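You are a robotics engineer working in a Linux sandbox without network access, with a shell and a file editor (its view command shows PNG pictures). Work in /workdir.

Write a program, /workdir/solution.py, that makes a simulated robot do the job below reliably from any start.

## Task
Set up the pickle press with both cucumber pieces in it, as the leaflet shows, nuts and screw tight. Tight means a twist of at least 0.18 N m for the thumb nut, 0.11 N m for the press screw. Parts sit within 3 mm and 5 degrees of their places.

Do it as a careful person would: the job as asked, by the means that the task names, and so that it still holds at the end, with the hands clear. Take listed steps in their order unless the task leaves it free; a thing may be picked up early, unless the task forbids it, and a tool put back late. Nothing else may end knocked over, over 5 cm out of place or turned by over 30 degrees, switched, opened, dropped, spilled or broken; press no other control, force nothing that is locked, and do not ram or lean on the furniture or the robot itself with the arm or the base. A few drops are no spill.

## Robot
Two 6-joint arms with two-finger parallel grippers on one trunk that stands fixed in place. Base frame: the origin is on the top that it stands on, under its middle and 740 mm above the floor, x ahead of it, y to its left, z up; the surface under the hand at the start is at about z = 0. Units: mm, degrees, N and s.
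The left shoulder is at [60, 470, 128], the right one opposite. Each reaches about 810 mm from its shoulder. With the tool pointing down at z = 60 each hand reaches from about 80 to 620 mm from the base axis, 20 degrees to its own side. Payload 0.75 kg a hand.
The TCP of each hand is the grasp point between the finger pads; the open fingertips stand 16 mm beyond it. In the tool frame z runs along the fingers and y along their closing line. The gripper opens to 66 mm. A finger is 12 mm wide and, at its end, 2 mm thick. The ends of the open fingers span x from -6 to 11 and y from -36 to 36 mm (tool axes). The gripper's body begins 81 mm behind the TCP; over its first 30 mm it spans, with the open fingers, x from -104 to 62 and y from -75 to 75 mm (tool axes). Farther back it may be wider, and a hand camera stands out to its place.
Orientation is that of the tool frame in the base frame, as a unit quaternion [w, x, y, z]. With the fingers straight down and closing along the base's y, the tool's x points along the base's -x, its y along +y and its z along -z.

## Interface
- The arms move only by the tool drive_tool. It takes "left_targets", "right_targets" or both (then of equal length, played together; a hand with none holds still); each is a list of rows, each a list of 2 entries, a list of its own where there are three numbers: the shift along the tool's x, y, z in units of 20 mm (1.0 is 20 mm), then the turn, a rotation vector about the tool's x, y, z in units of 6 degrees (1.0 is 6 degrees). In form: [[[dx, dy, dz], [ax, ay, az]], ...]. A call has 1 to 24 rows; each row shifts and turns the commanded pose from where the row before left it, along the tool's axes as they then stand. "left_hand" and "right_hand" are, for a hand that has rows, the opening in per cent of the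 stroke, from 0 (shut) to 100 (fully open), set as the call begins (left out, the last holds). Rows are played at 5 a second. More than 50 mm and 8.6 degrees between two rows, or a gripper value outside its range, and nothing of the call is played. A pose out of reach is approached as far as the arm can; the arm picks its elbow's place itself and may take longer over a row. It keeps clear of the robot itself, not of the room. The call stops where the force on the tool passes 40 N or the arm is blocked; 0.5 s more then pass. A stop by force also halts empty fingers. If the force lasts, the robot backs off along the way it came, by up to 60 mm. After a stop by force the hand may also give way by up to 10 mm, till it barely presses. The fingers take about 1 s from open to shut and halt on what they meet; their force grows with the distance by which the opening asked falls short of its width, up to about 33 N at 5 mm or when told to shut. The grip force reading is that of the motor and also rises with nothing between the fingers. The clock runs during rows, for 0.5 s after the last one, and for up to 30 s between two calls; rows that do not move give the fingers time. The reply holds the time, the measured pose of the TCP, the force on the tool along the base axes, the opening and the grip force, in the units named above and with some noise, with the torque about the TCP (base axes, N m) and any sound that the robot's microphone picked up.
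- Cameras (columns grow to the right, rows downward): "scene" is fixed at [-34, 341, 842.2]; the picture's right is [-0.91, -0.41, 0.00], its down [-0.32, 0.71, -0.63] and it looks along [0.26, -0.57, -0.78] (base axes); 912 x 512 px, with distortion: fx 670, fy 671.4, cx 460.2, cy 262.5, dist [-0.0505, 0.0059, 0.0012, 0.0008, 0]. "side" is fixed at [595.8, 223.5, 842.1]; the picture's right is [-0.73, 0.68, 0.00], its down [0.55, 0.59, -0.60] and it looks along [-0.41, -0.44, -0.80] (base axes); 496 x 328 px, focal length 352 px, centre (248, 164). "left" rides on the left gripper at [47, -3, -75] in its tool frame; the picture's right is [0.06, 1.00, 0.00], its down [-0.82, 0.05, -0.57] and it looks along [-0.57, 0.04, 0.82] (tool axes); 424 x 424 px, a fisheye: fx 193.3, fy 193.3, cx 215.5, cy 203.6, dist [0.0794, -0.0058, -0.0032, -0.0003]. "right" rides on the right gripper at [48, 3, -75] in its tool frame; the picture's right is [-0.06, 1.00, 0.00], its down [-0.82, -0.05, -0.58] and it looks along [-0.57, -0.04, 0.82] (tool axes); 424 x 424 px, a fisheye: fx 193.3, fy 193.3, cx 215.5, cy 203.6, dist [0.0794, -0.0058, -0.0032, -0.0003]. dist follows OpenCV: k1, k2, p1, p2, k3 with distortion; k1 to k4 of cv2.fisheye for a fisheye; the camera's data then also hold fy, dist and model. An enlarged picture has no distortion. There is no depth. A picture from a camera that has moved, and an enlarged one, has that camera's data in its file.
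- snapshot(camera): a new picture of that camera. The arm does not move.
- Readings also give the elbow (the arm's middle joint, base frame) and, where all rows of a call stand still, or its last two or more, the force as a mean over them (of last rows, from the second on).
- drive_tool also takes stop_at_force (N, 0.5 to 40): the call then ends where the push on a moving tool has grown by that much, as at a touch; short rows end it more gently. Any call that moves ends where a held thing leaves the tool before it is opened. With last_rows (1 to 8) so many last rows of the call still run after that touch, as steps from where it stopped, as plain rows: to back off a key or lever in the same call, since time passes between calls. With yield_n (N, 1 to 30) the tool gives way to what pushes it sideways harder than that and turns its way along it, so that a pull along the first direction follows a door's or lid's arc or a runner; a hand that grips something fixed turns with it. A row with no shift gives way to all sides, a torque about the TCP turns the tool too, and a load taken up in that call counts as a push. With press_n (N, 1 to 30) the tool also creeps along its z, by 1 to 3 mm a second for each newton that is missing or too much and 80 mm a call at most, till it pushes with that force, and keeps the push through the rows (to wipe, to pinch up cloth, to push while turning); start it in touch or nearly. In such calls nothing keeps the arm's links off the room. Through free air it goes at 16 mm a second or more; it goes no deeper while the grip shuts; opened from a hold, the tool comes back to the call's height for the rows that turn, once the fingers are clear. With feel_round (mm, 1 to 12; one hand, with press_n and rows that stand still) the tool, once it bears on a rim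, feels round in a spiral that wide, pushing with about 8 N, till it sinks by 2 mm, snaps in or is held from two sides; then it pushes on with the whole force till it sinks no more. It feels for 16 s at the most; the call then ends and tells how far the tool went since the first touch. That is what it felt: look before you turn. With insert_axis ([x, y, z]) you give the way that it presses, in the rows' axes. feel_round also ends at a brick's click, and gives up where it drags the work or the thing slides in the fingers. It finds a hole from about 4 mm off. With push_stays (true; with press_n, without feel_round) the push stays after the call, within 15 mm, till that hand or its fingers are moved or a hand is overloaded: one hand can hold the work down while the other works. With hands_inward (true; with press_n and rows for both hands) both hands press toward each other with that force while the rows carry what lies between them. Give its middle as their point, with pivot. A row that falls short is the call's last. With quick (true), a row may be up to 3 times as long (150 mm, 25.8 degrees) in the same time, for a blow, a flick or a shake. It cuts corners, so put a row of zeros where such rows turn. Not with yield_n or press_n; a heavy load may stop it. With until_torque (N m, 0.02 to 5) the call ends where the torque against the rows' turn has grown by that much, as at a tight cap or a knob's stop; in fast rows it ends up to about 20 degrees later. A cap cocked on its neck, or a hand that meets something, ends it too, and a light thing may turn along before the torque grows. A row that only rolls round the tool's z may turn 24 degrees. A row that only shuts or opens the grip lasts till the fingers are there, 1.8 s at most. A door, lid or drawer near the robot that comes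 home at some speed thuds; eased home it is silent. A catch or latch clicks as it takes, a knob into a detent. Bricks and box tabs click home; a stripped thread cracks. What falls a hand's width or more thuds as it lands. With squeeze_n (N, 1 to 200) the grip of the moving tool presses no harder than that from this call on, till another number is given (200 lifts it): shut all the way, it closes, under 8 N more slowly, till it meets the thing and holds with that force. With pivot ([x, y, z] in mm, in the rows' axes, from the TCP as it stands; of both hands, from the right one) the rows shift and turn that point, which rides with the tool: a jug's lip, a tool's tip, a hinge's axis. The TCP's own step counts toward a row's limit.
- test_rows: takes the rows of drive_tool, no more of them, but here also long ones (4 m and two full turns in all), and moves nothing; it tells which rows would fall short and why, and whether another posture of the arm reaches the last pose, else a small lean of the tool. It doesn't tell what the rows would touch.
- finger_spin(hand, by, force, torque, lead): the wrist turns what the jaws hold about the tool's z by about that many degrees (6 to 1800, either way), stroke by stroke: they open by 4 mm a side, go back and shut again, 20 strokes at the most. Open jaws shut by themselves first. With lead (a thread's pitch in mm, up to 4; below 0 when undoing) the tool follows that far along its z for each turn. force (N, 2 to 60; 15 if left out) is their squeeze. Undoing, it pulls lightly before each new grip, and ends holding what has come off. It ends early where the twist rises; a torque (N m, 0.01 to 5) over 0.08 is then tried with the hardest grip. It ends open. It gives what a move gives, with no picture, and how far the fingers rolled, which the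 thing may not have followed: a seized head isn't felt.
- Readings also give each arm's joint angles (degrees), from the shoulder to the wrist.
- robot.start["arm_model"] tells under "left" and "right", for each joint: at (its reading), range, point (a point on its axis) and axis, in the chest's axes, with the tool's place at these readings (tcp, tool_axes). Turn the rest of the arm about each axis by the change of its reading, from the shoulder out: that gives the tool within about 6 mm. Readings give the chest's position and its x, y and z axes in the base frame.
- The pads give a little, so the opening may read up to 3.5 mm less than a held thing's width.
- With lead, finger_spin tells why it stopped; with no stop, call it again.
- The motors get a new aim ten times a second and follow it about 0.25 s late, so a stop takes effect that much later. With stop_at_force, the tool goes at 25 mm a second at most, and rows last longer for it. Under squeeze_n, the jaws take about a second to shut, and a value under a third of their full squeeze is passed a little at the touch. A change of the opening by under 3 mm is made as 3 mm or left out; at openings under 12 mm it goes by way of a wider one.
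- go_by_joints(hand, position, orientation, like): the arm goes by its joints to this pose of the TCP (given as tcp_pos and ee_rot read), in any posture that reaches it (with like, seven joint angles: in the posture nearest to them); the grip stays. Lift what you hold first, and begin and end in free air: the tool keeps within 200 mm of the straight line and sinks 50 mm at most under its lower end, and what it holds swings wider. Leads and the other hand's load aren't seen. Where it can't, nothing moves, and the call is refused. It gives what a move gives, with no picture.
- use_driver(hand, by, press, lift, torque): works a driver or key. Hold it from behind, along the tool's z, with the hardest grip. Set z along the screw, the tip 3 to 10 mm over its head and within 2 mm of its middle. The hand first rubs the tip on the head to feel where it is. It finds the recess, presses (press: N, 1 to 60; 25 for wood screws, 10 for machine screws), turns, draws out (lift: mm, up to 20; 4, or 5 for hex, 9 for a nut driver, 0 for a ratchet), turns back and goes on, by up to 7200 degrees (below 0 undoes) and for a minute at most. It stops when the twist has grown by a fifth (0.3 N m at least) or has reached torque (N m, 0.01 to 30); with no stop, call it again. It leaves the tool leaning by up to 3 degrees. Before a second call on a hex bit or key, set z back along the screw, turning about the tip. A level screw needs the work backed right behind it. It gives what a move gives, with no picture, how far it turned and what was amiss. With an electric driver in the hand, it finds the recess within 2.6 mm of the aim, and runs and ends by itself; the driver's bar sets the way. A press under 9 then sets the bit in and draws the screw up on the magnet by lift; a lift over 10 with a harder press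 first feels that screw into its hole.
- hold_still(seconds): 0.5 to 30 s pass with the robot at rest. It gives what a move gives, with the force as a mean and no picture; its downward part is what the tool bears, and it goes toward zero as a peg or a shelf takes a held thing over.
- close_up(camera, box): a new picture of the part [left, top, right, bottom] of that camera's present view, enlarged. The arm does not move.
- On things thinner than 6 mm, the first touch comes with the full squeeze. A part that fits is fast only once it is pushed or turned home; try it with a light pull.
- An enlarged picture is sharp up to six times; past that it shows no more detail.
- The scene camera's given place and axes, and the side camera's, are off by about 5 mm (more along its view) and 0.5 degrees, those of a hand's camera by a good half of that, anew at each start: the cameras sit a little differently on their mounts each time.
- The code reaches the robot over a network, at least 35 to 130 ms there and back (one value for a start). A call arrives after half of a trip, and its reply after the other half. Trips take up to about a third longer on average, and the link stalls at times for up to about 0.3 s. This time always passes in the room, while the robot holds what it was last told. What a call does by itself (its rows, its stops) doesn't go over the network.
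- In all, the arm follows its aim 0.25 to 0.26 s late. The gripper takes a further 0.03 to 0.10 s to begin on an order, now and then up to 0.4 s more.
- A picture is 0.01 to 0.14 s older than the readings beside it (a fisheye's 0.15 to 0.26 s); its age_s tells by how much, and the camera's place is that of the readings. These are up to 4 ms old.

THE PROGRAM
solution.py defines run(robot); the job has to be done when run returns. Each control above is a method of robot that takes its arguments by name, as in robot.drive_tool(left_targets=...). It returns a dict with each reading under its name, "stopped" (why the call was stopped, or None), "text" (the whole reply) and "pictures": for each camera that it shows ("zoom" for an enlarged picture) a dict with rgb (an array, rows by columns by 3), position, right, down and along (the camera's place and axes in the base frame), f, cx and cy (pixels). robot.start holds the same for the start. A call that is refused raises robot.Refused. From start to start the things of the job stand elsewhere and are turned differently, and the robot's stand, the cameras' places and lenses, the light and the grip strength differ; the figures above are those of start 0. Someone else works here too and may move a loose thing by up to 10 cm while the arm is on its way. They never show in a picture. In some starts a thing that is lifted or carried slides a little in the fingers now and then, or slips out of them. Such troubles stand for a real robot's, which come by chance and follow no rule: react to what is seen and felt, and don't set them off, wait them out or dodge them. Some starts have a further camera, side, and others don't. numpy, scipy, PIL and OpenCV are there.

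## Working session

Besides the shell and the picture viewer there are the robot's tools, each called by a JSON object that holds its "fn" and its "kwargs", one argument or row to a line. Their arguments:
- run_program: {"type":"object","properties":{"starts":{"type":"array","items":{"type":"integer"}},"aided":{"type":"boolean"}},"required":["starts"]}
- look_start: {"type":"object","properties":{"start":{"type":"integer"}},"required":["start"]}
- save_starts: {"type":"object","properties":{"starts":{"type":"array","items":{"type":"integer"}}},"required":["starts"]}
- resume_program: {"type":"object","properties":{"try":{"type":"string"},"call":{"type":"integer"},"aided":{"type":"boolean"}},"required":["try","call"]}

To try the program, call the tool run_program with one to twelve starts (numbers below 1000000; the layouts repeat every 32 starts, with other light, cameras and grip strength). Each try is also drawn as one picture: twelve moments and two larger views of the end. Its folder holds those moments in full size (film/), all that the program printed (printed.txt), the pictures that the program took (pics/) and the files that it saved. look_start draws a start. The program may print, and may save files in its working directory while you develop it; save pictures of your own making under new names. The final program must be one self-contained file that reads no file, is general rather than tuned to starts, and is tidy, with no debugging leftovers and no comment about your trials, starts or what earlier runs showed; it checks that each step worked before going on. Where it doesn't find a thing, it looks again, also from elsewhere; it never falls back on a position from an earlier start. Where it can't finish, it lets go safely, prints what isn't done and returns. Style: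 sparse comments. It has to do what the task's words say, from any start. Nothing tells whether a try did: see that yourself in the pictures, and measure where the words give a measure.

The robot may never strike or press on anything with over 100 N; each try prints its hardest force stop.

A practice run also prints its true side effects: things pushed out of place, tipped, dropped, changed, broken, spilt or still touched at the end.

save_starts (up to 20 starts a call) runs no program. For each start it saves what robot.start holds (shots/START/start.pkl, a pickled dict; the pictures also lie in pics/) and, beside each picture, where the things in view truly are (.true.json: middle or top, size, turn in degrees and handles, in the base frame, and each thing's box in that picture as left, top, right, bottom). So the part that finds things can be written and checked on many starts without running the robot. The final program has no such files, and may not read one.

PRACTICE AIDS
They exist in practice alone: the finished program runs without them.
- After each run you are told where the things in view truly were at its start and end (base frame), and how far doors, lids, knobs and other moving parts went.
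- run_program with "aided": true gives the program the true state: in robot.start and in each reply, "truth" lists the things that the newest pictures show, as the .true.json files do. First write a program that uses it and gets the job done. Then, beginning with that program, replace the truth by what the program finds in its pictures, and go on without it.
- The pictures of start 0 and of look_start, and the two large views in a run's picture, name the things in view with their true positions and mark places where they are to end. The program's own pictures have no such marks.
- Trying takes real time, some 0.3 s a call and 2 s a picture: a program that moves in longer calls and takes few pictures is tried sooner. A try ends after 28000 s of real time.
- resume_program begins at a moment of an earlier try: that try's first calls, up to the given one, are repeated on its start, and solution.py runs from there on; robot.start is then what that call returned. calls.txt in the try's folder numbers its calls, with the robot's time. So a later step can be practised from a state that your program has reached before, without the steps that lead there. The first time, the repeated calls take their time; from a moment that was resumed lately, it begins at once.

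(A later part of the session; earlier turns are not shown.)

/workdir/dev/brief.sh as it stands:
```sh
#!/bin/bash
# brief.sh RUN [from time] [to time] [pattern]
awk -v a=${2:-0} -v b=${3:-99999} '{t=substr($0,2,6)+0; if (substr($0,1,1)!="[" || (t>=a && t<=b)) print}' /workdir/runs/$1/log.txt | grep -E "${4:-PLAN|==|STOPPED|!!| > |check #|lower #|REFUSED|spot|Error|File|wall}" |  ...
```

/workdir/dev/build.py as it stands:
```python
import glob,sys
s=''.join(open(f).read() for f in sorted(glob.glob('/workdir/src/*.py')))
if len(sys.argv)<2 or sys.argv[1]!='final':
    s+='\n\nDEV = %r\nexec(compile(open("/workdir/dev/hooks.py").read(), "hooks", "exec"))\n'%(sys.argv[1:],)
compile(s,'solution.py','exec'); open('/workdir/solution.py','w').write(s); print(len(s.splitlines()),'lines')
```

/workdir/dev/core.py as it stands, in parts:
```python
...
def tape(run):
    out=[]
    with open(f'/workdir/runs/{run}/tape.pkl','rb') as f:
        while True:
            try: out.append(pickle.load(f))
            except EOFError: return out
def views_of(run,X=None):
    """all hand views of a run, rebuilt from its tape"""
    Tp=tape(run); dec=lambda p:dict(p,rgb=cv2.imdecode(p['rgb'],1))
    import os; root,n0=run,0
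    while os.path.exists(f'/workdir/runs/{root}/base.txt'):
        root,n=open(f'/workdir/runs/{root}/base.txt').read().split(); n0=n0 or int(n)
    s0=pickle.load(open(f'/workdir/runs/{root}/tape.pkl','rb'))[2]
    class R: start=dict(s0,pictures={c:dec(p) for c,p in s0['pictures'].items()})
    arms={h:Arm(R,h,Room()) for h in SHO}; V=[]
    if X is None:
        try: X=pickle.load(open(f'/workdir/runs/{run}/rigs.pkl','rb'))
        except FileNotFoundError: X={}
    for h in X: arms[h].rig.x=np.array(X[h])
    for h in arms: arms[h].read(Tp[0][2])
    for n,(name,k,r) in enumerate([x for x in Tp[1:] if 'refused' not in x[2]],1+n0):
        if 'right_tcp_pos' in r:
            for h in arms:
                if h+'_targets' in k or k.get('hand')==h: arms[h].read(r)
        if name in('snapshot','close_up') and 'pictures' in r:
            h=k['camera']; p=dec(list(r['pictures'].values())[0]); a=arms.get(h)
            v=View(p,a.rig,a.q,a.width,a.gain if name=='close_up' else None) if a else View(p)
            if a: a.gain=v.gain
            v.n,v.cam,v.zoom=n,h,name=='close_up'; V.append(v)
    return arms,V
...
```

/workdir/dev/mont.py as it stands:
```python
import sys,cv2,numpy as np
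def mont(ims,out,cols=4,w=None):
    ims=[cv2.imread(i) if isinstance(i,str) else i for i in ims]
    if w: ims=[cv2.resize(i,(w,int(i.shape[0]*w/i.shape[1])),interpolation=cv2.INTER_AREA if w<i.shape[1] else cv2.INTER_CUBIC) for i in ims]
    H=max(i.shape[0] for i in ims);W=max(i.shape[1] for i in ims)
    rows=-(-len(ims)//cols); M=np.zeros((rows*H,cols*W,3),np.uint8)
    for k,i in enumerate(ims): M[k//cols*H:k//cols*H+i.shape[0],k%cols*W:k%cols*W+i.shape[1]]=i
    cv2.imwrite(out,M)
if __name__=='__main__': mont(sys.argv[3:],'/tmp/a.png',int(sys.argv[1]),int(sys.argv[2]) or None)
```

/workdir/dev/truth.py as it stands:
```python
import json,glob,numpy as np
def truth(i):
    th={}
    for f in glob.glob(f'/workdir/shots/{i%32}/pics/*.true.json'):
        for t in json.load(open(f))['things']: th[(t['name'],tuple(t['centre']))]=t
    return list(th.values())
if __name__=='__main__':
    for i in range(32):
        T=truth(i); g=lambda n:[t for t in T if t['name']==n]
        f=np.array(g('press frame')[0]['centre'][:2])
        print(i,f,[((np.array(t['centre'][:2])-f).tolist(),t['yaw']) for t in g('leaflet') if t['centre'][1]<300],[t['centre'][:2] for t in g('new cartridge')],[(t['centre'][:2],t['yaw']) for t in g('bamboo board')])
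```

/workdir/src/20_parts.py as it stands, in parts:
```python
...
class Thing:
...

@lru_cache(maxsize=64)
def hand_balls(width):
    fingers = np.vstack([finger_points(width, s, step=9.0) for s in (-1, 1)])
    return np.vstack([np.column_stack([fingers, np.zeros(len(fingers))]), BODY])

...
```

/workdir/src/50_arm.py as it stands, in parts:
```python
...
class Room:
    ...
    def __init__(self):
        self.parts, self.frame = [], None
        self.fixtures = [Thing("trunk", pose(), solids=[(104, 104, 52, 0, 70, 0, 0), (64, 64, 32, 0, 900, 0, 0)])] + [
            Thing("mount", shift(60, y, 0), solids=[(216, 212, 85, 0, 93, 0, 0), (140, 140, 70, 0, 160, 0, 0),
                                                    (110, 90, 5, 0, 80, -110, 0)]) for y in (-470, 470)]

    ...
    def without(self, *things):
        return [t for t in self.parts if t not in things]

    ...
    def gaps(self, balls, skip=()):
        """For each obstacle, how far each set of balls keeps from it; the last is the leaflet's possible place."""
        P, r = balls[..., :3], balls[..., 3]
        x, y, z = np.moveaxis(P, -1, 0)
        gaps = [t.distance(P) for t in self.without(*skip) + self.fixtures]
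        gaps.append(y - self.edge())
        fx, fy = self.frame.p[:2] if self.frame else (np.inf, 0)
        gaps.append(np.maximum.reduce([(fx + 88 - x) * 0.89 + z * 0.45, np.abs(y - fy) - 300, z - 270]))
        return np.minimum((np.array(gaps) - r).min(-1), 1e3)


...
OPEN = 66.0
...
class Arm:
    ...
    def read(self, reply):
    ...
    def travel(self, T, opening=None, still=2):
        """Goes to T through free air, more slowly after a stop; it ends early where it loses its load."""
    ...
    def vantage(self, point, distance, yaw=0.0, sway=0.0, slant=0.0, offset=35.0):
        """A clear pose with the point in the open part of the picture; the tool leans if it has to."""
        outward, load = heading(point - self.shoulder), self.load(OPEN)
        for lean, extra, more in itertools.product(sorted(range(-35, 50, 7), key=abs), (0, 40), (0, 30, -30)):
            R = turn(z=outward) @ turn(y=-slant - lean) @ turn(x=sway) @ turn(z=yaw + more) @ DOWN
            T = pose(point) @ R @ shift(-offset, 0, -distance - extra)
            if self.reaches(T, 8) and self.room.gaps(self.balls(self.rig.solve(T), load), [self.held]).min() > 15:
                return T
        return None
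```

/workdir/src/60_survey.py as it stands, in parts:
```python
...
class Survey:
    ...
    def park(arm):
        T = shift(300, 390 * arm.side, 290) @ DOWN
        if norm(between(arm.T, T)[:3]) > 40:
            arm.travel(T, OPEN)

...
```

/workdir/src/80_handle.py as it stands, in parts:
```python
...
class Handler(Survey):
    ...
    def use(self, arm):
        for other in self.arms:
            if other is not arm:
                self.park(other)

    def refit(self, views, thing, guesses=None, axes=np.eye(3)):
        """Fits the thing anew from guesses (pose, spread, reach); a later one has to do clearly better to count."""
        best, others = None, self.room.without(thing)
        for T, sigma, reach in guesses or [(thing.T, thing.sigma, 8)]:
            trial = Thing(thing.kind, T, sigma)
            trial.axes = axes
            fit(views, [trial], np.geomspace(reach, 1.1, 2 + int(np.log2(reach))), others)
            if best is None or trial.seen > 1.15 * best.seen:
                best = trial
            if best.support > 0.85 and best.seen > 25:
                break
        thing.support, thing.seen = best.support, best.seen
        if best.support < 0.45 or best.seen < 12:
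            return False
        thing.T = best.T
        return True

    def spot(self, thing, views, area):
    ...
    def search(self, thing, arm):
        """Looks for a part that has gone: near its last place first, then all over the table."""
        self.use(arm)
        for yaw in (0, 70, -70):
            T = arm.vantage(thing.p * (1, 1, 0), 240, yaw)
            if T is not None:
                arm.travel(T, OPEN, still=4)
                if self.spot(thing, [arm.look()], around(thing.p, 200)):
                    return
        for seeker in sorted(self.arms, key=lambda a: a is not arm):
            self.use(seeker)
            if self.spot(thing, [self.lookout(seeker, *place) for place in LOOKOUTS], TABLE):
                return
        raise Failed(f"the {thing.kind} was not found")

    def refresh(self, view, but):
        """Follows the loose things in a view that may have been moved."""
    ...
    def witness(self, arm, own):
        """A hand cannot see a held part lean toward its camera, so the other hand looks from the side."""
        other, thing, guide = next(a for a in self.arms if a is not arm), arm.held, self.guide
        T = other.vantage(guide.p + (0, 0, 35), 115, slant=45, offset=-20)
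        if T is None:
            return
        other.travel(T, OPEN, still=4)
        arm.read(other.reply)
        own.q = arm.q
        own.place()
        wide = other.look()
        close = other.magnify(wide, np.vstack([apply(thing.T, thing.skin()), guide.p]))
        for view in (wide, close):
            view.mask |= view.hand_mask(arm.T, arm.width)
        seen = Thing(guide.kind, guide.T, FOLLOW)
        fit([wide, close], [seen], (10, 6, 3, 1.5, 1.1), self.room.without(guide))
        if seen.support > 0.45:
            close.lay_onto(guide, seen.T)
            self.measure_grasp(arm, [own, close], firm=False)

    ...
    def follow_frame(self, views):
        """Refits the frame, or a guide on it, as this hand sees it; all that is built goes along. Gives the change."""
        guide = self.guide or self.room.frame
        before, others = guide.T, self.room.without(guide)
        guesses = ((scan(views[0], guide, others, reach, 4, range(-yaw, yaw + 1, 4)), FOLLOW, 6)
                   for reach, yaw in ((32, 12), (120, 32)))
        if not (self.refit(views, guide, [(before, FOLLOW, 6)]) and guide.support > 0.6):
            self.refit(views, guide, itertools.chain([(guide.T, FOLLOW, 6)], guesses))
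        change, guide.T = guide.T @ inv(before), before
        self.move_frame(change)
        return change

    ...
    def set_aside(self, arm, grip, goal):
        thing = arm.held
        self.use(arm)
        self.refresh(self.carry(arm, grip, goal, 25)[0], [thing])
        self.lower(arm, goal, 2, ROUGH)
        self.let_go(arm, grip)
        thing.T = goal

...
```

View /tmp/a.png

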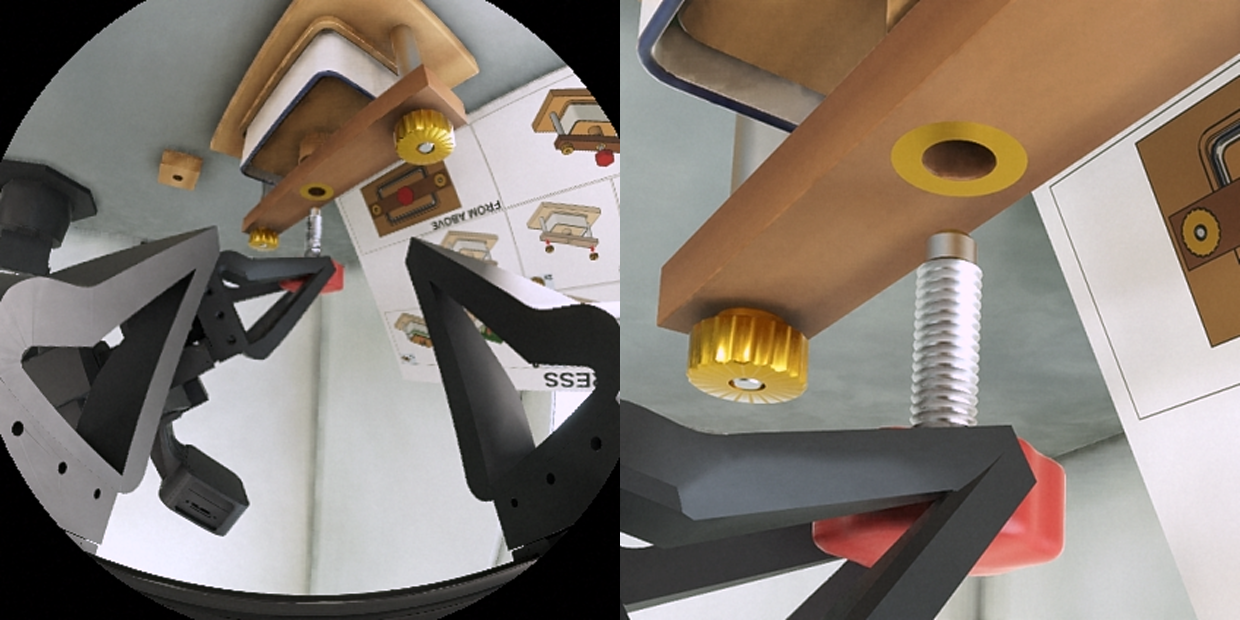

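```bash
cd /workdir && dev/brief.sh 033_start37 688 723 "settle|sink|lower"; python3 - <<'E'
import sys; sys.path.insert(0,'/workdir/dev')
from core import *
F=np.array([l.split()[1:] for l in open('/workdir/runs/033_start37/friction.txt') if l.startswith('right')],float)
T=tape('033_start37')
for i,f in enumerate(F):
    q0,goal,aim,q,way,force=f[2:8],f[8:14],f[14:20],f[20:26],f[26:32],f[32:35]
    if f[1]: print(i,int(f[0]),'want',(goal-q0).round(2),'got',(q-q0).round(2),'aim-q',(aim-q).round(2),force)
print(q0, F[12,20:26])
E
```

```text
[698.2] settle [-3.24 4.01 -1.87] -> [-3.59 3.44 1.28 0.35 0.27 0.49] 6 False
[702.9] sink False [-6.17 2.38 -6.67] F [0.2 -9. 14.2]
[702.9] lower #427 [4.95 -2.14 5.16 -0.26 -1.38 -1.16] F [0.2 -9. 14.2]
[718.2] settle [-2.23 1.92 -3.73] -> [-0.76 2.07 -0.16 -0.77 0.12 0.76] 6 False
[721.8] sink True [-1.7 0.38 -2.01] F [-6.6 -10.4 12.2]
[721.8] lower #443 [1.82 -1.29 0.5 1.02 0.13 -1.47] F [-6.6 -10.4 12.2]
8 0 want [ 0.   -2.14 -0.66 -0.41  2.55  1.17] got [-0.09 -2.3  -0.8  -0.21  2.08  0.91] aim-q [-0.11 -1.42 -0.62 -0.04  0.35  0.15] [ 0.1 -0.3 -3. ]
9 1 want [  47.88    5.26  -24.39 -101.2   -24.73   40.3 ] got [  47.91    5.36  -24.17 -100.42  -24.68   40.07] aim-q [-0.14 -0.19 -0.02 -0.62 -0.18  0.13] [-0.8  0.2  2.2]
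10 1 want [ 2.34  2.94 -2.42  0.48  4.59  2.02] got [ 1.62  2.65 -2.39  0.97  4.44  2.  ] aim-q [ 0.6   0.08 -0.01 -0.52  0.01 -0.02] [ 0.5 -2.7  3.2]
11 1 want [ 0.66  0.35  0.   -0.41  0.    0.  ] got [ 0.06  0.2   0.1  -0.14  0.    0.6 ] aim-q [ 0.99  0.17 -0.11 -0.43 -0.1  -0.64] [ 2.7 -5.3  4.8]
12 1 want [ 0.59  0.11  0.   -0.37  0.    0.  ] got [ 0.02  0.04  0.04  0.01 -0.05 -0.02] aim-q [ 0.96  0.21 -0.15 -0.61 -0.05 -0.17] [ 1.7 -4.2  3.7]
13 1 want [ 0.57  0.05  0.   -0.45  0.    0.  ] got [ 0.07  0.09  0.02 -0.03  0.01  0.01] aim-q [ 0.88  0.16 -0.17 -0.72 -0.1  -0.2 ] [ 2.4 -5.6  3. ]
14 1 want [ 0.51  0.    0.   -0.49  0.    0.  ] got [ 0.    0.1   0.02 -0.    0.01  0.02] aim-q [ 0.89  0.06 -0.18 -0.79 -0.1  -0.2 ] [ 1.7 -6.9  3. ]
15 1 want [ 0.59  0.    0.   -0.76  0.   -0.69] got [ 0.03  0.18 -0.02 -0.99  0.11 -0.01] aim-q [ 0.95 -0.12 -0.17 -0.07 -0.21 -0.86] [ 1.6 -6.9  3. ]
16 1 want [ 0.65  0.    0.    0.    0.   -0.98] got [ 0.09  0.02  0.02  0.04  0.22 -0.09] aim-q [ 0.95 -0.13 -0.18 -0.28 -0.34 -1.1 ] [ 2.1 -6.5  2. ]
17 0 want [ 0.59  1.14 -0.07  0.    0.    0.  ] got [ 0.06  0.49 -0.14 -0.23  0.29  0.46] aim-q [ 0.91  0.82 -0.69 -0.02 -0.47 -0.66] [ -0.9 -13.    7.4]
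18 0 want [0.64 1.14 0.06 0.   0.   0.  ] got [ 0.12  0.24 -0.05 -0.48  0.4   0.56] aim-q [ 0.91  1.06  0.11  0.23 -0.57 -0.76] [ 2.  -8.7 11.5]
19 0 want [0.7  1.57 0.15 0.   0.   0.  ] got [ 0.09  0.24  0.08 -0.95  0.31  1.07] aim-q [ 1.01  1.48  0.07  0.69 -0.49 -1.27] [ 0.2 -9.  14.2]
20 0 want [ 0.   -1.16 -1.02  1.68  0.44 -2.7 ] got [ 0.31 -0.87 -0.57  2.12  0.67 -3.73] aim-q [ 0.69 -2.42 -1.21 -0.7  -0.41  0.83] [ 1.5 -8.4 -6.6]
21 1 want [-0.14 -1.4  -0.46  1.7  -1.37 -1.25] got [-0.29 -1.26 -0.31  1.5  -1.32 -1.81] aim-q [-0.03 -2.25 -0.15 -0.06 -0.23  0.36] [ 1.6  3.7 -2.4]
22 1 want [ 0.48  1.31  0.7  -1.55 -0.3   3.09] got [ 0.09  0.96  0.65 -1.34 -0.18  3.89] aim-q [ 0.78  0.52 -0.07 -0.41 -0.31 -0.86] [ 1.8 -4.1  6.7]
23 1 want [0.35 0.47 0.   0.   0.   0.  ] got [ 0.09  0.62  0.15 -0.14 -0.04  0.5 ] aim-q [ 0.65  0.29 -0.22 -0.12 -0.18 -0.7 ] [-0.1 -5.1  4.5]
24 1 want [ 0.42  0.    0.   -0.54  0.   -1.43] got [ 0.05  0.1   0.09 -0.4  -0.   -0.89] aim-q [ 0.76  0.2  -0.31 -0.37 -0.2  -0.74] [ 1.8 -7.1  4.1]
25 1 want [ 0.29 -0.28  0.    0.    0.    0.44] got [ 0.05 -0.34  0.14  0.02  0.06 -0.32] aim-q [ 0.63 -2.17 -0.45 -0.28 -0.27  0.56] [ 2.4  0.5 -2.6]
26 1 want [ 0.3   0.    0.   -0.33  0.    1.2 ] got [ 0.03 -0.05  0.03 -0.03  0.    0.31] aim-q [ 0.66 -2.11 -0.48 -0.56 -0.23  0.87] [ 2.  -3.2 -3.5]
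27 1 want [ 0.26  0.    0.   -0.29  0.    1.16] got [ 0.02 -0.03  0.09 -0.17 -0.    0.59] aim-q [ 0.63 -2.08 -0.57 -0.42 -0.22  0.77] [ 2.5 -1.4 -3.4]
28 1 want [0.16 0.   0.   0.   0.   1.65] got [ 0.02 -0.03  0.02  0.04  0.04  0.54] aim-q [ 0.53 -2.04 -0.59 -0.34 -0.26  1.31] [ 0.6 -4.  -5.2]
29 0 want [ 0.19  1.49 -0.28  0.    0.    0.  ] got [ 0.02  1.13 -0.37 -0.1   0.13  1.2 ] aim-q [ 0.57  0.67 -0.68 -0.2  -0.36 -1.  ] [ -4.1 -11.9   5.5]
30 0 want [0.17 0.71 0.16 0.   0.   0.  ] got [ 0.    0.18  0.16 -0.29  0.05  0.47] aim-q [ 0.56  0.85 -0.08 -0.01 -0.28 -0.27] [ -6.6 -10.4  12.2]
[46.5  27.64 52.02  0.46 99.92  9.62] [ 64.49   8.7  111.73 -75.87  50.1  106.1 ]
```

```bash
cd /workdir && python3 - <<'E'
import sys; sys.path.insert(0,'/workdir/dev')
from core import *
F=np.array([l.split()[1:] for l in open('/workdir/runs/031_start37/friction.txt') if l.startswith('right')],float)
for i,f in enumerate(F):
    q0,goal,aim,q,way,force=f[2:8],f[8:14],f[14:20],f[20:26],f[26:32],f[32:35]
    if f[1] and i>8: print(i,int(f[0]),'want',(goal-q0).round(2),'got',(q-q0).round(2),'aim-q',(aim-q).round(2),force)
T=tape('033_start37')
for n in (415,418,419,420,421):
    r=T[n-394][2]; print(n,r['text'].replace('\n',' | ')[:900] if n in(419,) else '', r['left_tcp_pos'],r['right_tcp_pos'],r['left_force'],r['left_joint angles'])
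E
ls runs/033_start37/film
```

```text
9 1 want [  48.04    5.25  -24.6  -101.21  -24.92   40.28] got [  48.17    5.33  -24.29 -100.87  -24.75   40.3 ] aim-q [-0.16 -0.25 -0.04 -0.22 -0.36 -0.08] [-0.1  1.6  1.8]
10 1 want [ 1.89  2.67 -2.44  1.57  3.88  1.72] got [ 1.53  2.66 -2.47  2.12  3.34  1.28] aim-q [ 0.25 -0.26  0.06 -0.52  0.31  0.38] [0.5 0.1 1.8]
11 1 want [0.1 0.  0.  0.  0.  0. ] got [ 0.15  0.09  0.05  0.4  -0.03 -0.41] aim-q [ 0.12 -0.35  0.01 -0.5  -0.07  0.46] [-0.8 -0.6  0.1]
12 1 want [ 0.    0.    0.   -0.68  0.    0.  ] got [-0.    0.03  0.01 -0.01 -0.13 -0.21] aim-q [ 0.12 -0.38 -0.   -0.87  0.04  0.36] [-1.1 -2.   1.1]
13 1 want [ 0.    0.    0.   -0.74  0.   -0.24] got [-0.03 -0.02  0.07 -0.67 -0.04 -0.26] aim-q [ 0.16 -0.36 -0.07 -0.37 -0.02  0.22] [ 0.1 -0.6  0.2]
14 1 want [ 0.   -0.21  0.    0.    0.    0.34] got [ 0.12 -0.25 -0.01  0.27  0.02  0.28] aim-q [ 0.03 -2.07 -0.06 -0.57 -0.07  0.26] [ 1.4  3.8 -1.5]
15 1 want [ 0.    0.    0.45 -1.25  0.    1.24] got [-0.01 -0.06  0.24 -0.7  -0.02  1.02] aim-q [ 0.05 -2.01  0.26 -0.85 -0.04  0.43] [ 1.8  4.9 -1.2]
16 1 want [ 0.    0.    0.3  -0.67  0.    0.61] got [ 0.01 -0.01  0.19 -0.28  0.02  0.41] aim-q [ 0.03 -2.    0.33 -0.69 -0.07  0.4 ] [ 3.2  4.5 -1.5]
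17 0 want [-0.07  1.33 -0.13  0.    0.    0.  ] got [-0.03  0.85 -0.22  0.14 -0.03 -0.26] aim-q [-0.22  0.22 -0.51 -0.44 -0.02  0.46] [-6.1 -5.8  4.3]
18 0 want [-0.06  0.89 -0.01  0.    0.    0.  ] got [ 0.02  0.07 -0.05 -0.04 -0.03 -0.2 ] aim-q [-0.26  0.55 -0.47 -0.26 -0.03  0.4 ] [-7.  -4.9  7.5]
19 0 want [-0.07  1.35  0.    0.    0.    0.  ] got [ 0.02  0.17 -0.04 -0.33  0.05 -0.51] aim-q [-0.27  0.91 -0.43  0.03 -0.1   0.71] [-7.  -6.1  9.6]
415  [346.1, -28.3, 194.2] [391.8, -128.9, 173.5] [0.8, -1.8, 3.2] [59.7, 16.4, 0.0, 85.5, 2.3, 33.9, -0.3]
418  [348.9, -26.1, 191.5] [390.5, -123.8, 168.9] [-0.2, 2.8, 0.8] [59.4, 16.5, 0.0, 85.8, 2.3, 33.9, -0.8]
419 time: 692.1 | left_tcp_pos: [348.5, -25.6, 189.9] | left_ee_rot: [0.317, 0.457, 0.808, -0.195] | left_force: [-1.1, 4.5, -1.0] | left_mean force: [-0.74, 4.87, -0.61] | left_ft_torque: [-0.11, -0.15, -0.23] | left_gripper_width: 65.9 | left_finger_force: 0.0 | left_joint angles: [59.4, 16.5, 0.0, 85.8, 2.3, 33.9, -1.1] | left_elbow: [132.9, 347.0, 399.0] | right_tcp_pos: [390.2, -123.6, 167.0] | right_ee_rot: [0.507, -0.051, 0.86, 0.024] | right_force: [2.7, -5.3, 4.8] | right_mean force: [2.07, -5.02, 4.28] | right_ft_torque: [0.38, 0.31, 0.34] | right_gripper_width: 40.0 | right_finger_force: 33.5 | right_joint angles: [64.5, 8.7, 0.0, 111.6, -75.9, 50.1, 106.1] | right_elbow: [105.1, -376.0, 415.8] | right joints allow a turn about the tool's z of: [70.0, -280.0] | chest position: [0.0, 0.1, 127.9] | chest axes: [[1.0, 0.0, 0.0], [0.0, 1.0, 0.0], [0.0, 0.0, 1.0]] [348.5, -25.6, 189.9] [390.2, -123.6, 167.0] [-1.1, 4.5, -1.0] [59.4, 16.5, 0.0, 85.8, 2.3, 33.9, -1.1]
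420  [348.3, -25.6, 189.5] [390.0, -123.5, 166.4] [-1.9, 4.3, -0.6] [59.4, 16.6, 0.0, 85.9, 2.3, 34.0, -1.1]
421  [348.0, -25.5, 188.6] [389.6, -123.1, 165.7] [-1.0, 5.2, -0.7] [59.4, 16.6, 0.0, 85.9, 2.3, 34.0, -1.1]
00_650s.png
01_650s.png
02_689s.png
03_689s.png
04_726s.png
05_726s.png
06_765s.png
07_765s.png
08_805s.png
09_805s.png
10_817s.png
11_817s.png
```

```bash
cd /workdir && cat > dev/ed.py <<'E'
def sub(p,*pairs):
    p='/workdir/'+p; s=open(p).read()
    for a,b in pairs:
        assert s.count(a)==1,(p,a,s.count(a))
        s=s.replace(a,b)
    open(p,'w').write(s)
def cut(p,a,b,new):
    """replace from the start of a up to the start of b (b None: to the end)"""
    p='/workdir/'+p; s=open(p).read(); assert s.count(a)==1,(p,a,s.count(a)); i=s.index(a); j=s.index(b,i) if b else len(s)
    open(p,'w').write(s[:i]+new+s[j:])
E
PYTHONPATH=dev python3 - <<'E'
from ed import *
sub('src/80_handle.py',
('''        T = other.vantage(guide.p + (0, 0, 35), 115, slant=45, offset=-20)
        if T is None:
            return
        other.travel(T, OPEN, still=4)
        arm.read(other.reply)
''','''        self.room.hands = [Thing("hand", arm.T, solids=HULL)]
        T = other.vantage(guide.p + (0, 0, 35), 130, slant=45, offset=-25)
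        if T is not None:
            other.travel(T, OPEN, still=4)
            self.side_look(other, arm, own)
            self.park(other)
            arm.read(other.reply)
        self.room.hands = []

    def side_look(self, other, arm, own):
        thing, guide = arm.held, self.guide
        arm.read(other.reply)
'''),
('''other, thing, guide = next(a for a in self.arms if a is not arm), arm.held, self.guide''','''other = next(a for a in self.arms if a is not arm)'''),
('''T = other.vantage(guide.p''','''T = other.vantage(self.guide.p'''),
('''the table."""
        self.use(arm)
''','''the table."""
'''),
('''        self.use(arm)
        self.refresh(self.carry''','''        self.refresh(self.carry'''),
('''            if best is None or trial.seen > 1.15 * best.seen:
                best = trial
            if best.support > 0.85 and best.seen > 25:
                break
        thing.support, thing.seen = best.support, best.seen
        if best.support < 0.45 or best.seen < 12:
            return False
        thing.T = best.T
        return True
''','''            if trial.support > 0.45 and trial.seen > (1.15 * best.seen if best else 11):
                best = trial
                if best.support > 0.85 and best.seen > 25:
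                    break
        if best:
            thing.T, thing.support, thing.seen = best.T, best.support, best.seen
        return bool(best)
'''),
('''guide.support > 0.6):''','''guide.support > 0.55):'''))
sub('src/20_parts.py',('''

@lru_cache(maxsize=64)
def hand_balls''','''HULL = [(190, 180, 10, -240, -60, -21, 0), (80, 120, 10, -60, 26, 0, 0)]


@lru_cache(maxsize=64)
def hand_balls'''))
sub('src/50_arm.py',("self.parts, self.frame = [], None","self.parts, self.hands, self.frame = [], [], None"),
("self.without(*skip) + self.fixtures]","self.without(*skip) + self.hands + self.fixtures]"),
("key=abs), (0, 40), (0, 30, -30))","key=abs), (0, 40, 80), (0, 30, -30))"))
E
cat /tmp/p1.txt | tail -10; python3 dev/build.py
(nohup sh -c 'for i in $(seq 1 60); do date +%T; free -m | sed -n 2p; ps -eo rss,pcpu,cmd | grep python | awk "\$1>100000" | wc -l; uptime; sleep 60; done' > /tmp/top.log 2>&1 &)
```

```text
0 [ 395 -170] di:r5/16 cu:r2/0 (9s) cu:r8/0 li:r3/0 yo:r1/0 nu:r3/4 nu:r*24/28 nu:r0/0 sc:r3/28
1 [295 -70] di:l1/0 cu:l2/0 (12s) cu:l16/16 (7s) li:r2/0 yo:r1/0 nu:r*24/28 (9s) nu:r0/0 (9s) nu:r*20/16 (7s) nu:r0/0 sc:r11/34
2 [345 -70] di:l3/0 cu:l3/0 (8s) cu:l*19/0 cu:r2/0 li:r8/0 yo:r1/0 nu:r0/0 nu:r2/4 sc:r2/28
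3 [345 -70] di:l7/16 cu:l2/0 (7s) cu:r14/22 li:r2/0 yo:r1/0 nu:r0/0 (7s) nu:r*24/28 (6s) nu:l0/0 sc:r2/28
4 [395 -70] di:l5/16 cu:l6/0 cu:r2/0 li:r2/0 yo:r1/0 nu:r0/0 nu:r*18/0 (7s) nu:l2/4 sc:r2/28
5 [ 395 -120] di:l9/28 cu:r7/15 (8s) cu:r15/0 li:r3/0 yo:r1/0 nu:r0/0 nu:r0/0 sc:r11/28
6 [ 345 -120] di:l7/16 cu:l12/16 cu:r2/0 (7s) li:r2/0 yo:r1/0 nu:r0/0 nu:r0/0 sc:r*25/28 sc:r2/28
7 [345 -70] di:l4/0 cu:l2/0 (7s) cu:l*19/0 cu:r2/0 li:r2/0 yo:r1/0 nu:r0/0 (6s) nu:r2/4 sc:r6/28
8 [345 -70] di:l3/0 cu:r1/0 (10s) cu:r20/16 li:r8/0 yo:r0/0 nu:r0/0 (7s) nu:r2/4 sc:l13/34
1753 lines
```

{"fn": "run_program", "kwargs": {
  "starts": [68,69,70,71,72,73,74,75],
  "aided": true
}}

```text
start 68: the program ran to its end; ended at 705 s after 405 calls; force stops 0; side effects: none; picture: runs/034_start68/film.png
truly, at the start (base frame, mm): enamel dish middle [419.0, 180.0, 25.0], turned -105.0 degrees; cucumber piece middle [124.0, 195.0, 15.0], turned -19.0 degrees; cucumber piece middle [140.0, 22.0, 15.0], turned 1.0 degrees; drop lid middle [406.0, -305.0, 15.0], turned 77.0 degrees; yoke bar middle [169.0, -270.0, 8.0], turned -91.0 degrees; thumb nut middle [288.0, -329.0, 8.0], turned 16.0 degrees; thumb nut middle [226.0, -117.0, 8.0], turned -148.0 degrees; press screw middle [129.0, -75.0, 21.0], turned 155.0 degrees; press frame middle [395.0, -70.0, 62.0], turned -90.0 degrees; bamboo board middle [275.0, 145.0, 5.0], turned -90.0 degrees; screw stand middle [300.0, -248.0, 11.0], turned -90.0 degrees; leaflet middle [614.0, -70.0, 133.0], turned -90.0 degrees; new cartridge middle [335.0, 350.0, 38.0], turned 90.0 degrees
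truly, at the end (base frame, mm): enamel dish middle [431.0, -62.0, 47.0], turned -108.0 degrees; cucumber piece middle [411.0, -53.0, 41.0], turned -108.0 degrees; cucumber piece middle [454.0, -68.0, 41.0], turned 72.0 degrees; drop lid middle [431.0, -61.0, 71.0], turned 72.0 degrees; yoke bar middle [429.0, -62.0, 100.0], turned -108.0 degrees; thumb nut middle [403.0, -148.0, 116.0], turned -30.0 degrees; thumb nut middle [457.0, 24.0, 120.0], turned 102.0 degrees; press screw middle [129.0, -75.0, 21.0], turned 155.0 degrees; lock knob middle [355.0, 520.0, 159.0], turned -90.0 degrees; filter housing middle [355.0, 520.0, 87.0], turned 90.0 degrees; new cartridge middle [335.0, 350.0, 38.0], turned 90.0 degrees; stained cartridge middle [355.0, 520.0, 70.0], turned 90.0 degrees; press frame middle [430.0, -62.0, 62.0], turned -108.0 degrees; screw stand middle [300.0, -248.0, 11.0], turned -90.0 degrees; leaflet middle [621.0, -70.0, 133.0], turned -91.0 degrees; bamboo board middle [275.0, 145.0, 5.0], turned -90.0 degrees

start 69: the program ran to its end; ended at 809 s after 463 calls; force stops 0; side effects: none; picture: runs/034_start69/film.png
truly, at the start (base frame, mm): enamel dish middle [409.0, 156.0, 25.0], turned 107.0 degrees; cucumber piece middle [94.0, 45.0, 15.0], turned 126.0 degrees; cucumber piece middle [284.0, 95.0, 21.0], turned -75.0 degrees; drop lid middle [411.0, -412.0, 15.0], turned -34.0 degrees; yoke bar middle [243.0, -107.0, 8.0], turned -102.0 degrees; thumb nut middle [168.0, -105.0, 8.0], turned 65.0 degrees; thumb nut middle [80.0, -204.0, 8.0], turned -10.0 degrees; press screw middle [193.0, -330.0, 21.0], turned 123.0 degrees; press frame middle [395.0, -120.0, 62.0], turned -90.0 degrees; bamboo board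 middle [254.0, 87.0, 5.0], turned -75.0 degrees; screw stand middle [300.0, -298.0, 11.0], turned -90.0 degrees; new cartridge middle [335.0, 300.0, 38.0], turned 90.0 degrees; leaflet middle [609.0, -51.0, 133.0], turned -92.0 degrees; lock knob middle [355.0, 470.0, 159.0], turned -90.0 degrees; sealing collar middle [355.0, 470.0, 116.0], turned -90.0 degrees; filter housing middle [355.0, 470.0, 87.0], turned 90.0 degrees
truly, at the end (base frame, mm): enamel dish middle [393.0, -120.0, 47.0], turned 90.0 degrees; cucumber piece middle [417.0, -119.0, 41.0], turned 90.0 degrees; cucumber piece middle [371.0, -119.0, 41.0], turned 90.0 degrees; drop lid middle [391.0, -120.0, 71.0], turned 90.0 degrees; yoke bar middle [392.0, -121.0, 100.0], turned -90.0 degrees; thumb nut middle [392.0, -30.0, 116.0], turned 59.0 degrees; thumb nut middle [392.0, -210.0, 116.0], turned -58.0 degrees; press screw middle [392.0, -121.0, 117.0], turned -170.0 degrees; lock knob middle [355.0, 470.0, 159.0], turned -90.0 degrees; filter housing middle [355.0, 470.0, 87.0], turned 90.0 degrees; stained cartridge middle [355.0, 470.0, 70.0], turned 90.0 degrees; new cartridge middle [335.0, 300.0, 38.0], turned 90.0 degrees; screw stand middle [300.0, -298.0, 11.0], turned -90.0 degrees; leaflet middle [614.0, 500.0, 133.0], turned -90.0 degrees; press frame middle [392.0, -120.0, 62.0], turned -90.0 degrees; bamboo board middle [254.0, 87.0, 5.0], turned -75.0 degrees

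start 70: the program ran to its end; ended at 1233 s after 828 calls; force stops 0; side effects: none; picture: runs/034_start70/film.png
truly, at the start (base frame, mm): enamel dish middle [426.0, 114.0, 25.0], turned -89.0 degrees; cucumber piece middle [201.0, 192.0, 19.0], turned 96.0 degrees; cucumber piece middle [119.0, 44.0, 15.0], turned -121.0 degrees; drop lid middle [244.0, -466.0, 15.0], turned -161.0 degrees; yoke bar middle [224.0, -151.0, 8.0], turned -90.0 degrees; thumb nut middle [161.0, -117.0, 8.0], turned 104.0 degrees; thumb nut middle [149.0, -205.0, 8.0], turned 44.0 degrees; press screw middle [82.0, -301.0, 21.0], turned 115.0 degrees; bamboo board middle [256.0, 103.0, 5.0], turned -96.0 degrees; press frame middle [345.0, -120.0, 62.0], turned -90.0 degrees; screw stand middle [250.0, -298.0, 11.0], turned -90.0 degrees; leaflet middle [547.0, -192.0, 133.0], turned -95.0 degrees; new cartridge middle [285.0, 300.0, 38.0], turned 90.0 degrees; lock knob middle [305.0, 470.0, 159.0], turned -90.0 degrees
truly, at the end (base frame, mm): enamel dish middle [327.0, -21.0, 47.0], turned -107.0 degrees; cucumber piece middle [350.0, -22.0, 41.0], turned 76.0 degrees; cucumber piece middle [310.0, -20.0, 41.0], turned -106.0 degrees; drop lid middle [326.0, -23.0, 71.0], turned -106.0 degrees; yoke bar middle [326.0, -22.0, 100.0], turned -107.0 degrees; thumb nut middle [351.0, 65.0, 116.0], turned 64.0 degrees; thumb nut middle [300.0, -107.0, 116.0], turned 11.0 degrees; press screw middle [432.0, -110.0, 30.0], turned -166.0 degrees; lock knob middle [305.0, 470.0, 159.0], turned -90.0 degrees; sealing collar middle [305.0, 470.0, 116.0], turned -90.0 degrees; filter housing middle [305.0, 470.0, 87.0], turned 90.0 degrees; stained cartridge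 middle [305.0, 470.0, 70.0], turned 90.0 degrees; press frame middle [326.0, -21.0, 62.0], turned -107.0 degrees; new cartridge middle [285.0, 300.0, 38.0], turned 90.0 degrees; leaflet middle [547.0, -192.0, 133.0], turned -95.0 degrees; bamboo board middle [249.0, 151.0, 5.0], turned -72.0 degrees

start 71: the program ran to its end; ended at 330 s after 148 calls; force stops 0; side effects: none; picture: runs/034_start71/film.png
truly, at the start (base frame, mm): enamel dish middle [374.0, 112.0, 25.0], turned 168.0 degrees; cucumber piece middle [84.0, 113.0, 15.0], turned -48.0 degrees; cucumber piece middle [393.0, 231.0, 15.0], turned 29.0 degrees; drop lid middle [365.0, -265.0, 15.0], turned 78.0 degrees; yoke bar middle [231.0, -49.0, 8.0], turned -90.0 degrees; thumb nut middle [240.0, -388.0, 8.0], turned 120.0 degrees; thumb nut middle [358.0, -384.0, 8.0], turned 117.0 degrees; press screw middle [135.0, -154.0, 21.0], turned 85.0 degrees; press frame middle [345.0, -70.0, 62.0], turned -90.0 degrees; screw stand middle [250.0, -248.0, 11.0], turned -90.0 degrees; bamboo board middle [225.0, 145.0, 5.0], turned -90.0 degrees; leaflet middle [560.0, -54.0, 133.0], turned -90.0 degrees; new cartridge middle [285.0, 350.0, 38.0], turned 90.0 degrees; lock knob middle [305.0, 520.0, 159.0], turned -90.0 degrees
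truly, at the end (base frame, mm): enamel dish middle [282.0, -18.0, 35.0], turned -103.0 degrees; cucumber piece middle [305.0, -20.0, 25.0], turned -103.0 degrees; cucumber piece middle [393.0, 231.0, 15.0], turned 29.0 degrees; drop lid middle [360.0, -297.0, 15.0], turned 75.0 degrees; yoke bar middle [230.0, -49.0, 8.0], turned -90.0 degrees; thumb nut middle [240.0, -388.0, 8.0], turned 120.0 degrees; thumb nut middle [358.0, -384.0, 8.0], turned 117.0 degrees; press screw middle [135.0, -154.0, 21.0], turned 85.0 degrees; press frame middle [382.0, -121.0, 62.0], turned -109.0 degrees; lock knob middle [305.0, 520.0, 159.0], turned -90.0 degrees; bamboo board middle [225.0, 145.0, 5.0], turned -90.0 degrees; sealing collar middle [305.0, 520.0, 116.0], turned -90.0 degrees; filter housing middle [305.0, 520.0, 87.0], turned 90.0 degrees; screw stand middle [250.0, -248.0, 11.0], turned -90.0 degrees; new cartridge middle [285.0, 350.0, 38.0], turned 90.0 degrees; stained cartridge middle [305.0, 520.0, 70.0], turned 90.0 degrees

start 72: the program ran to its end; ended at 705 s after 399 calls; force stops 0; side effects: none; picture: runs/034_start72/film.png
truly, at the start (base frame, mm): enamel dish middle [368.0, 158.0, 25.0], turned -91.0 degrees; cucumber piece middle [146.0, -24.0, 15.0], turned -86.0 degrees; cucumber piece middle [120.0, 158.0, 21.0], turned 94.0 degrees; drop lid middle [428.0, -347.0, 15.0], turned -34.0 degrees; yoke bar middle [97.0, -253.0, 8.0], turned 75.0 degrees; thumb nut middle [329.0, -390.0, 8.0], turned -5.0 degrees; thumb nut middle [204.0, -138.0, 8.0], turned 122.0 degrees; press screw middle [228.0, -25.0, 21.0], turned -110.0 degrees; press frame middle [345.0, -70.0, 62.0], turned -90.0 degrees; leaflet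 middle [555.0, -53.0, 133.0], turned -90.0 degrees; screw stand middle [250.0, -248.0, 11.0], turned -90.0 degrees; bamboo board middle [124.0, 114.0, 5.0], turned -82.0 degrees; new cartridge middle [285.0, 350.0, 38.0], turned 90.0 degrees; lock knob middle [305.0, 520.0, 159.0], turned -90.0 degrees
truly, at the end (base frame, mm): enamel dish middle [351.0, -67.0, 47.0], turned -90.0 degrees; cucumber piece middle [375.0, -63.0, 41.0], turned -90.0 degrees; cucumber piece middle [331.0, -74.0, 41.0], turned 89.0 degrees; drop lid middle [350.0, -67.0, 71.0], turned 91.0 degrees; yoke bar middle [349.0, -67.0, 100.0], turned 90.0 degrees; thumb nut middle [349.0, 22.0, 116.0], turned 85.0 degrees; thumb nut middle [351.0, -158.0, 116.0], turned 102.0 degrees; press screw middle [349.0, -67.0, 117.0], turned 73.0 degrees; lock knob middle [305.0, 520.0, 159.0], turned -90.0 degrees; filter housing middle [305.0, 520.0, 87.0], turned 90.0 degrees; new cartridge middle [285.0, 350.0, 38.0], turned 90.0 degrees; screw stand middle [250.0, -248.0, 11.0], turned -90.0 degrees; leaflet middle [563.0, 550.0, 133.0], turned -90.0 degrees; press frame middle [350.0, -68.0, 62.0], turned -90.0 degrees; steel tray middle [285.0, 710.0, 14.0], turned -90.0 degrees; bamboo board middle [124.0, 114.0, 5.0], turned -82.0 degrees

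start 73: the program ran to its end; ended at 864 s after 468 calls; force stops 0; side effects: none; picture: runs/034_start73/film.png
truly, at the start (base frame, mm): enamel dish middle [368.0, 42.0, 25.0], turned 5.0 degrees; cucumber piece middle [184.0, -177.0, 15.0], turned -28.0 degrees; cucumber piece middle [175.0, 9.0, 21.0], turned -82.0 degrees; drop lid middle [396.0, -464.0, 15.0], turned -34.0 degrees; yoke bar middle [177.0, 172.0, 8.0], turned -1.0 degrees; thumb nut middle [231.0, -278.0, 8.0], turned 147.0 degrees; thumb nut middle [122.0, -315.0, 8.0], turned -8.0 degrees; press screw middle [239.0, -438.0, 21.0], turned 15.0 degrees; press frame middle [345.0, -170.0, 62.0], turned -90.0 degrees; new cartridge middle [285.0, 250.0, 38.0], turned 90.0 degrees; screw stand middle [250.0, -348.0, 11.0], turned -90.0 degrees; bamboo board middle [144.0, 4.0, 5.0], turned -82.0 degrees; leaflet middle [563.0, -172.0, 133.0], turned -89.0 degrees; lock knob middle [305.0, 420.0, 159.0], turned -90.0 degrees; sealing collar middle [305.0, 420.0, 116.0], turned -90.0 degrees; filter housing middle [305.0, 420.0, 87.0], turned 90.0 degrees
truly, at the end (base frame, mm): enamel dish middle [346.0, -169.0, 47.0], turned 91.0 degrees; cucumber piece middle [366.0, -166.0, 41.0], turned -89.0 degrees; cucumber piece middle [323.0, -168.0, 41.0], turned -88.0 degrees; drop lid middle [348.0, -169.0, 71.0], turned 91.0 degrees; yoke bar middle [346.0, -170.0, 100.0], turned -89.0 degrees; thumb nut middle [344.0, -80.0, 116.0], turned 127.0 degrees; thumb nut middle [347.0, -260.0, 116.0], turned -64.0 degrees; press screw middle [346.0, -170.0, 117.0], turned -151.0 degrees; lock knob middle [305.0, 420.0, 159.0], turned -90.0 degrees; filter housing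 middle [305.0, 420.0, 87.0], turned 90.0 degrees; stained cartridge middle [305.0, 420.0, 70.0], turned 90.0 degrees; screw stand middle [250.0, -348.0, 11.0], turned -90.0 degrees; new cartridge middle [285.0, 250.0, 38.0], turned 90.0 degrees; leaflet middle [564.0, 450.0, 133.0], turned -90.0 degrees; press frame middle [345.0, -170.0, 62.0], turned -89.0 degrees; steel tray middle [285.0, 610.0, 14.0], turned -90.0 degrees

start 74: the program ran to its end; ended at 957 s after 588 calls; force stops 0; side effects: none; picture: runs/034_start74/film.png
truly, at the start (base frame, mm): enamel dish middle [415.0, 208.0, 25.0], turned -62.0 degrees; cucumber piece middle [19.0, 128.0, 15.0], turned -78.0 degrees; cucumber piece middle [269.0, 143.0, 21.0], turned -80.0 degrees; drop lid middle [369.0, -283.0, 15.0], turned 102.0 degrees; yoke bar middle [134.0, -39.0, 8.0], turned 98.0 degrees; thumb nut middle [223.0, -184.0, 8.0], turned -98.0 degrees; thumb nut middle [277.0, -338.0, 8.0], turned 71.0 degrees; press screw middle [128.0, -345.0, 21.0], turned -29.0 degrees; screw stand middle [250.0, -248.0, 11.0], turned -90.0 degrees; bamboo board middle [264.0, 197.0, 5.0], turned -87.0 degrees; leaflet middle [546.0, -127.0, 133.0], turned -88.0 degrees; press frame middle [345.0, -70.0, 62.0], turned -90.0 degrees; new cartridge middle [285.0, 350.0, 38.0], turned 90.0 degrees; lock knob middle [305.0, 520.0, 159.0], turned -90.0 degrees; filter housing middle [305.0, 520.0, 87.0], turned 90.0 degrees; stained cartridge middle [305.0, 520.0, 70.0], turned 90.0 degrees
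truly, at the end (base frame, mm): enamel dish middle [390.0, -47.0, 47.0], turned -114.0 degrees; cucumber piece middle [368.0, -36.0, 41.0], turned 66.0 degrees; cucumber piece middle [413.0, -54.0, 41.0], turned -114.0 degrees; drop lid middle [389.0, -48.0, 71.0], turned 66.0 degrees; yoke bar middle [391.0, -47.0, 100.0], turned 65.0 degrees; thumb nut middle [428.0, 35.0, 116.0], turned -137.0 degrees; thumb nut middle [354.0, -129.0, 116.0], turned 19.0 degrees; press screw middle [391.0, -47.0, 117.0], turned -113.0 degrees; lock knob middle [305.0, 520.0, 159.0], turned -90.0 degrees; filter housing middle [305.0, 520.0, 87.0], turned 90.0 degrees; stained cartridge middle [305.0, 520.0, 70.0], turned 90.0 degrees; new cartridge middle [285.0, 350.0, 38.0], turned 90.0 degrees; screw stand middle [250.0, -248.0, 11.0], turned -90.0 degrees; bamboo board middle [264.0, 197.0, 5.0], turned -87.0 degrees; leaflet middle [564.0, 550.0, 133.0], turned -90.0 degrees; steel tray middle [285.0, 710.0, 14.0], turned -90.0 degrees

start 75: the program ran to its end; ended at 736 s after 402 calls; force stops 0; side effects: none; picture: runs/034_start75/film.png
truly, at the start (base frame, mm): enamel dish middle [425.0, 82.0, 25.0], turned 32.0 degrees; cucumber piece middle [182.0, 195.0, 15.0], turned -25.0 degrees; cucumber piece middle [170.0, -117.0, 15.0], turned -89.0 degrees; drop lid middle [413.0, -368.0, 15.0], turned 155.0 degrees; yoke bar middle [137.0, -241.0, 8.0], turned -163.0 degrees; thumb nut middle [203.0, -351.0, 8.0], turned -143.0 degrees; thumb nut middle [480.0, -472.0, 8.0], turned -111.0 degrees; press screw middle [272.0, -124.0, 21.0], turned 42.0 degrees; lock knob middle [355.0, 420.0, 159.0], turned -90.0 degrees; filter housing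 middle [355.0, 420.0, 87.0], turned 90.0 degrees; stained cartridge middle [355.0, 420.0, 70.0], turned 90.0 degrees; leaflet middle [614.0, 450.0, 133.0], turned -90.0 degrees; steel tray middle [335.0, 610.0, 14.0], turned -90.0 degrees; new cartridge middle [335.0, 250.0, 38.0], turned 90.0 degrees; screw stand middle [300.0, -348.0, 11.0], turned -90.0 degrees; press frame middle [395.0, -170.0, 62.0], turned -90.0 degrees
truly, at the end (base frame, mm): enamel dish middle [397.0, -170.0, 47.0], turned 90.0 degrees; cucumber piece middle [374.0, -173.0, 41.0], turned -89.0 degrees; cucumber piece middle [421.0, -168.0, 41.0], turned -90.0 degrees; drop lid middle [397.0, -172.0, 71.0], turned 91.0 degrees; yoke bar middle [396.0, -171.0, 100.0], turned -89.0 degrees; thumb nut middle [395.0, -81.0, 116.0], turned -157.0 degrees; thumb nut middle [397.0, -261.0, 116.0], turned -163.0 degrees; press screw middle [396.0, -171.0, 117.0], turned -177.0 degrees; lock knob middle [355.0, 420.0, 159.0], turned -90.0 degrees; filter housing middle [355.0, 420.0, 87.0], turned 90.0 degrees; stained cartridge middle [355.0, 420.0, 70.0], turned 90.0 degrees; screw stand middle [300.0, -348.0, 11.0], turned -90.0 degrees; new cartridge middle [335.0, 250.0, 38.0], turned 90.0 degrees; steel tray middle [335.0, 610.0, 14.0], turned -90.0 degrees; press frame middle [396.0, -171.0, 62.0], turned -90.0 degrees; leaflet middle [614.0, 450.0, 133.0], turned -90.0 degrees
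```

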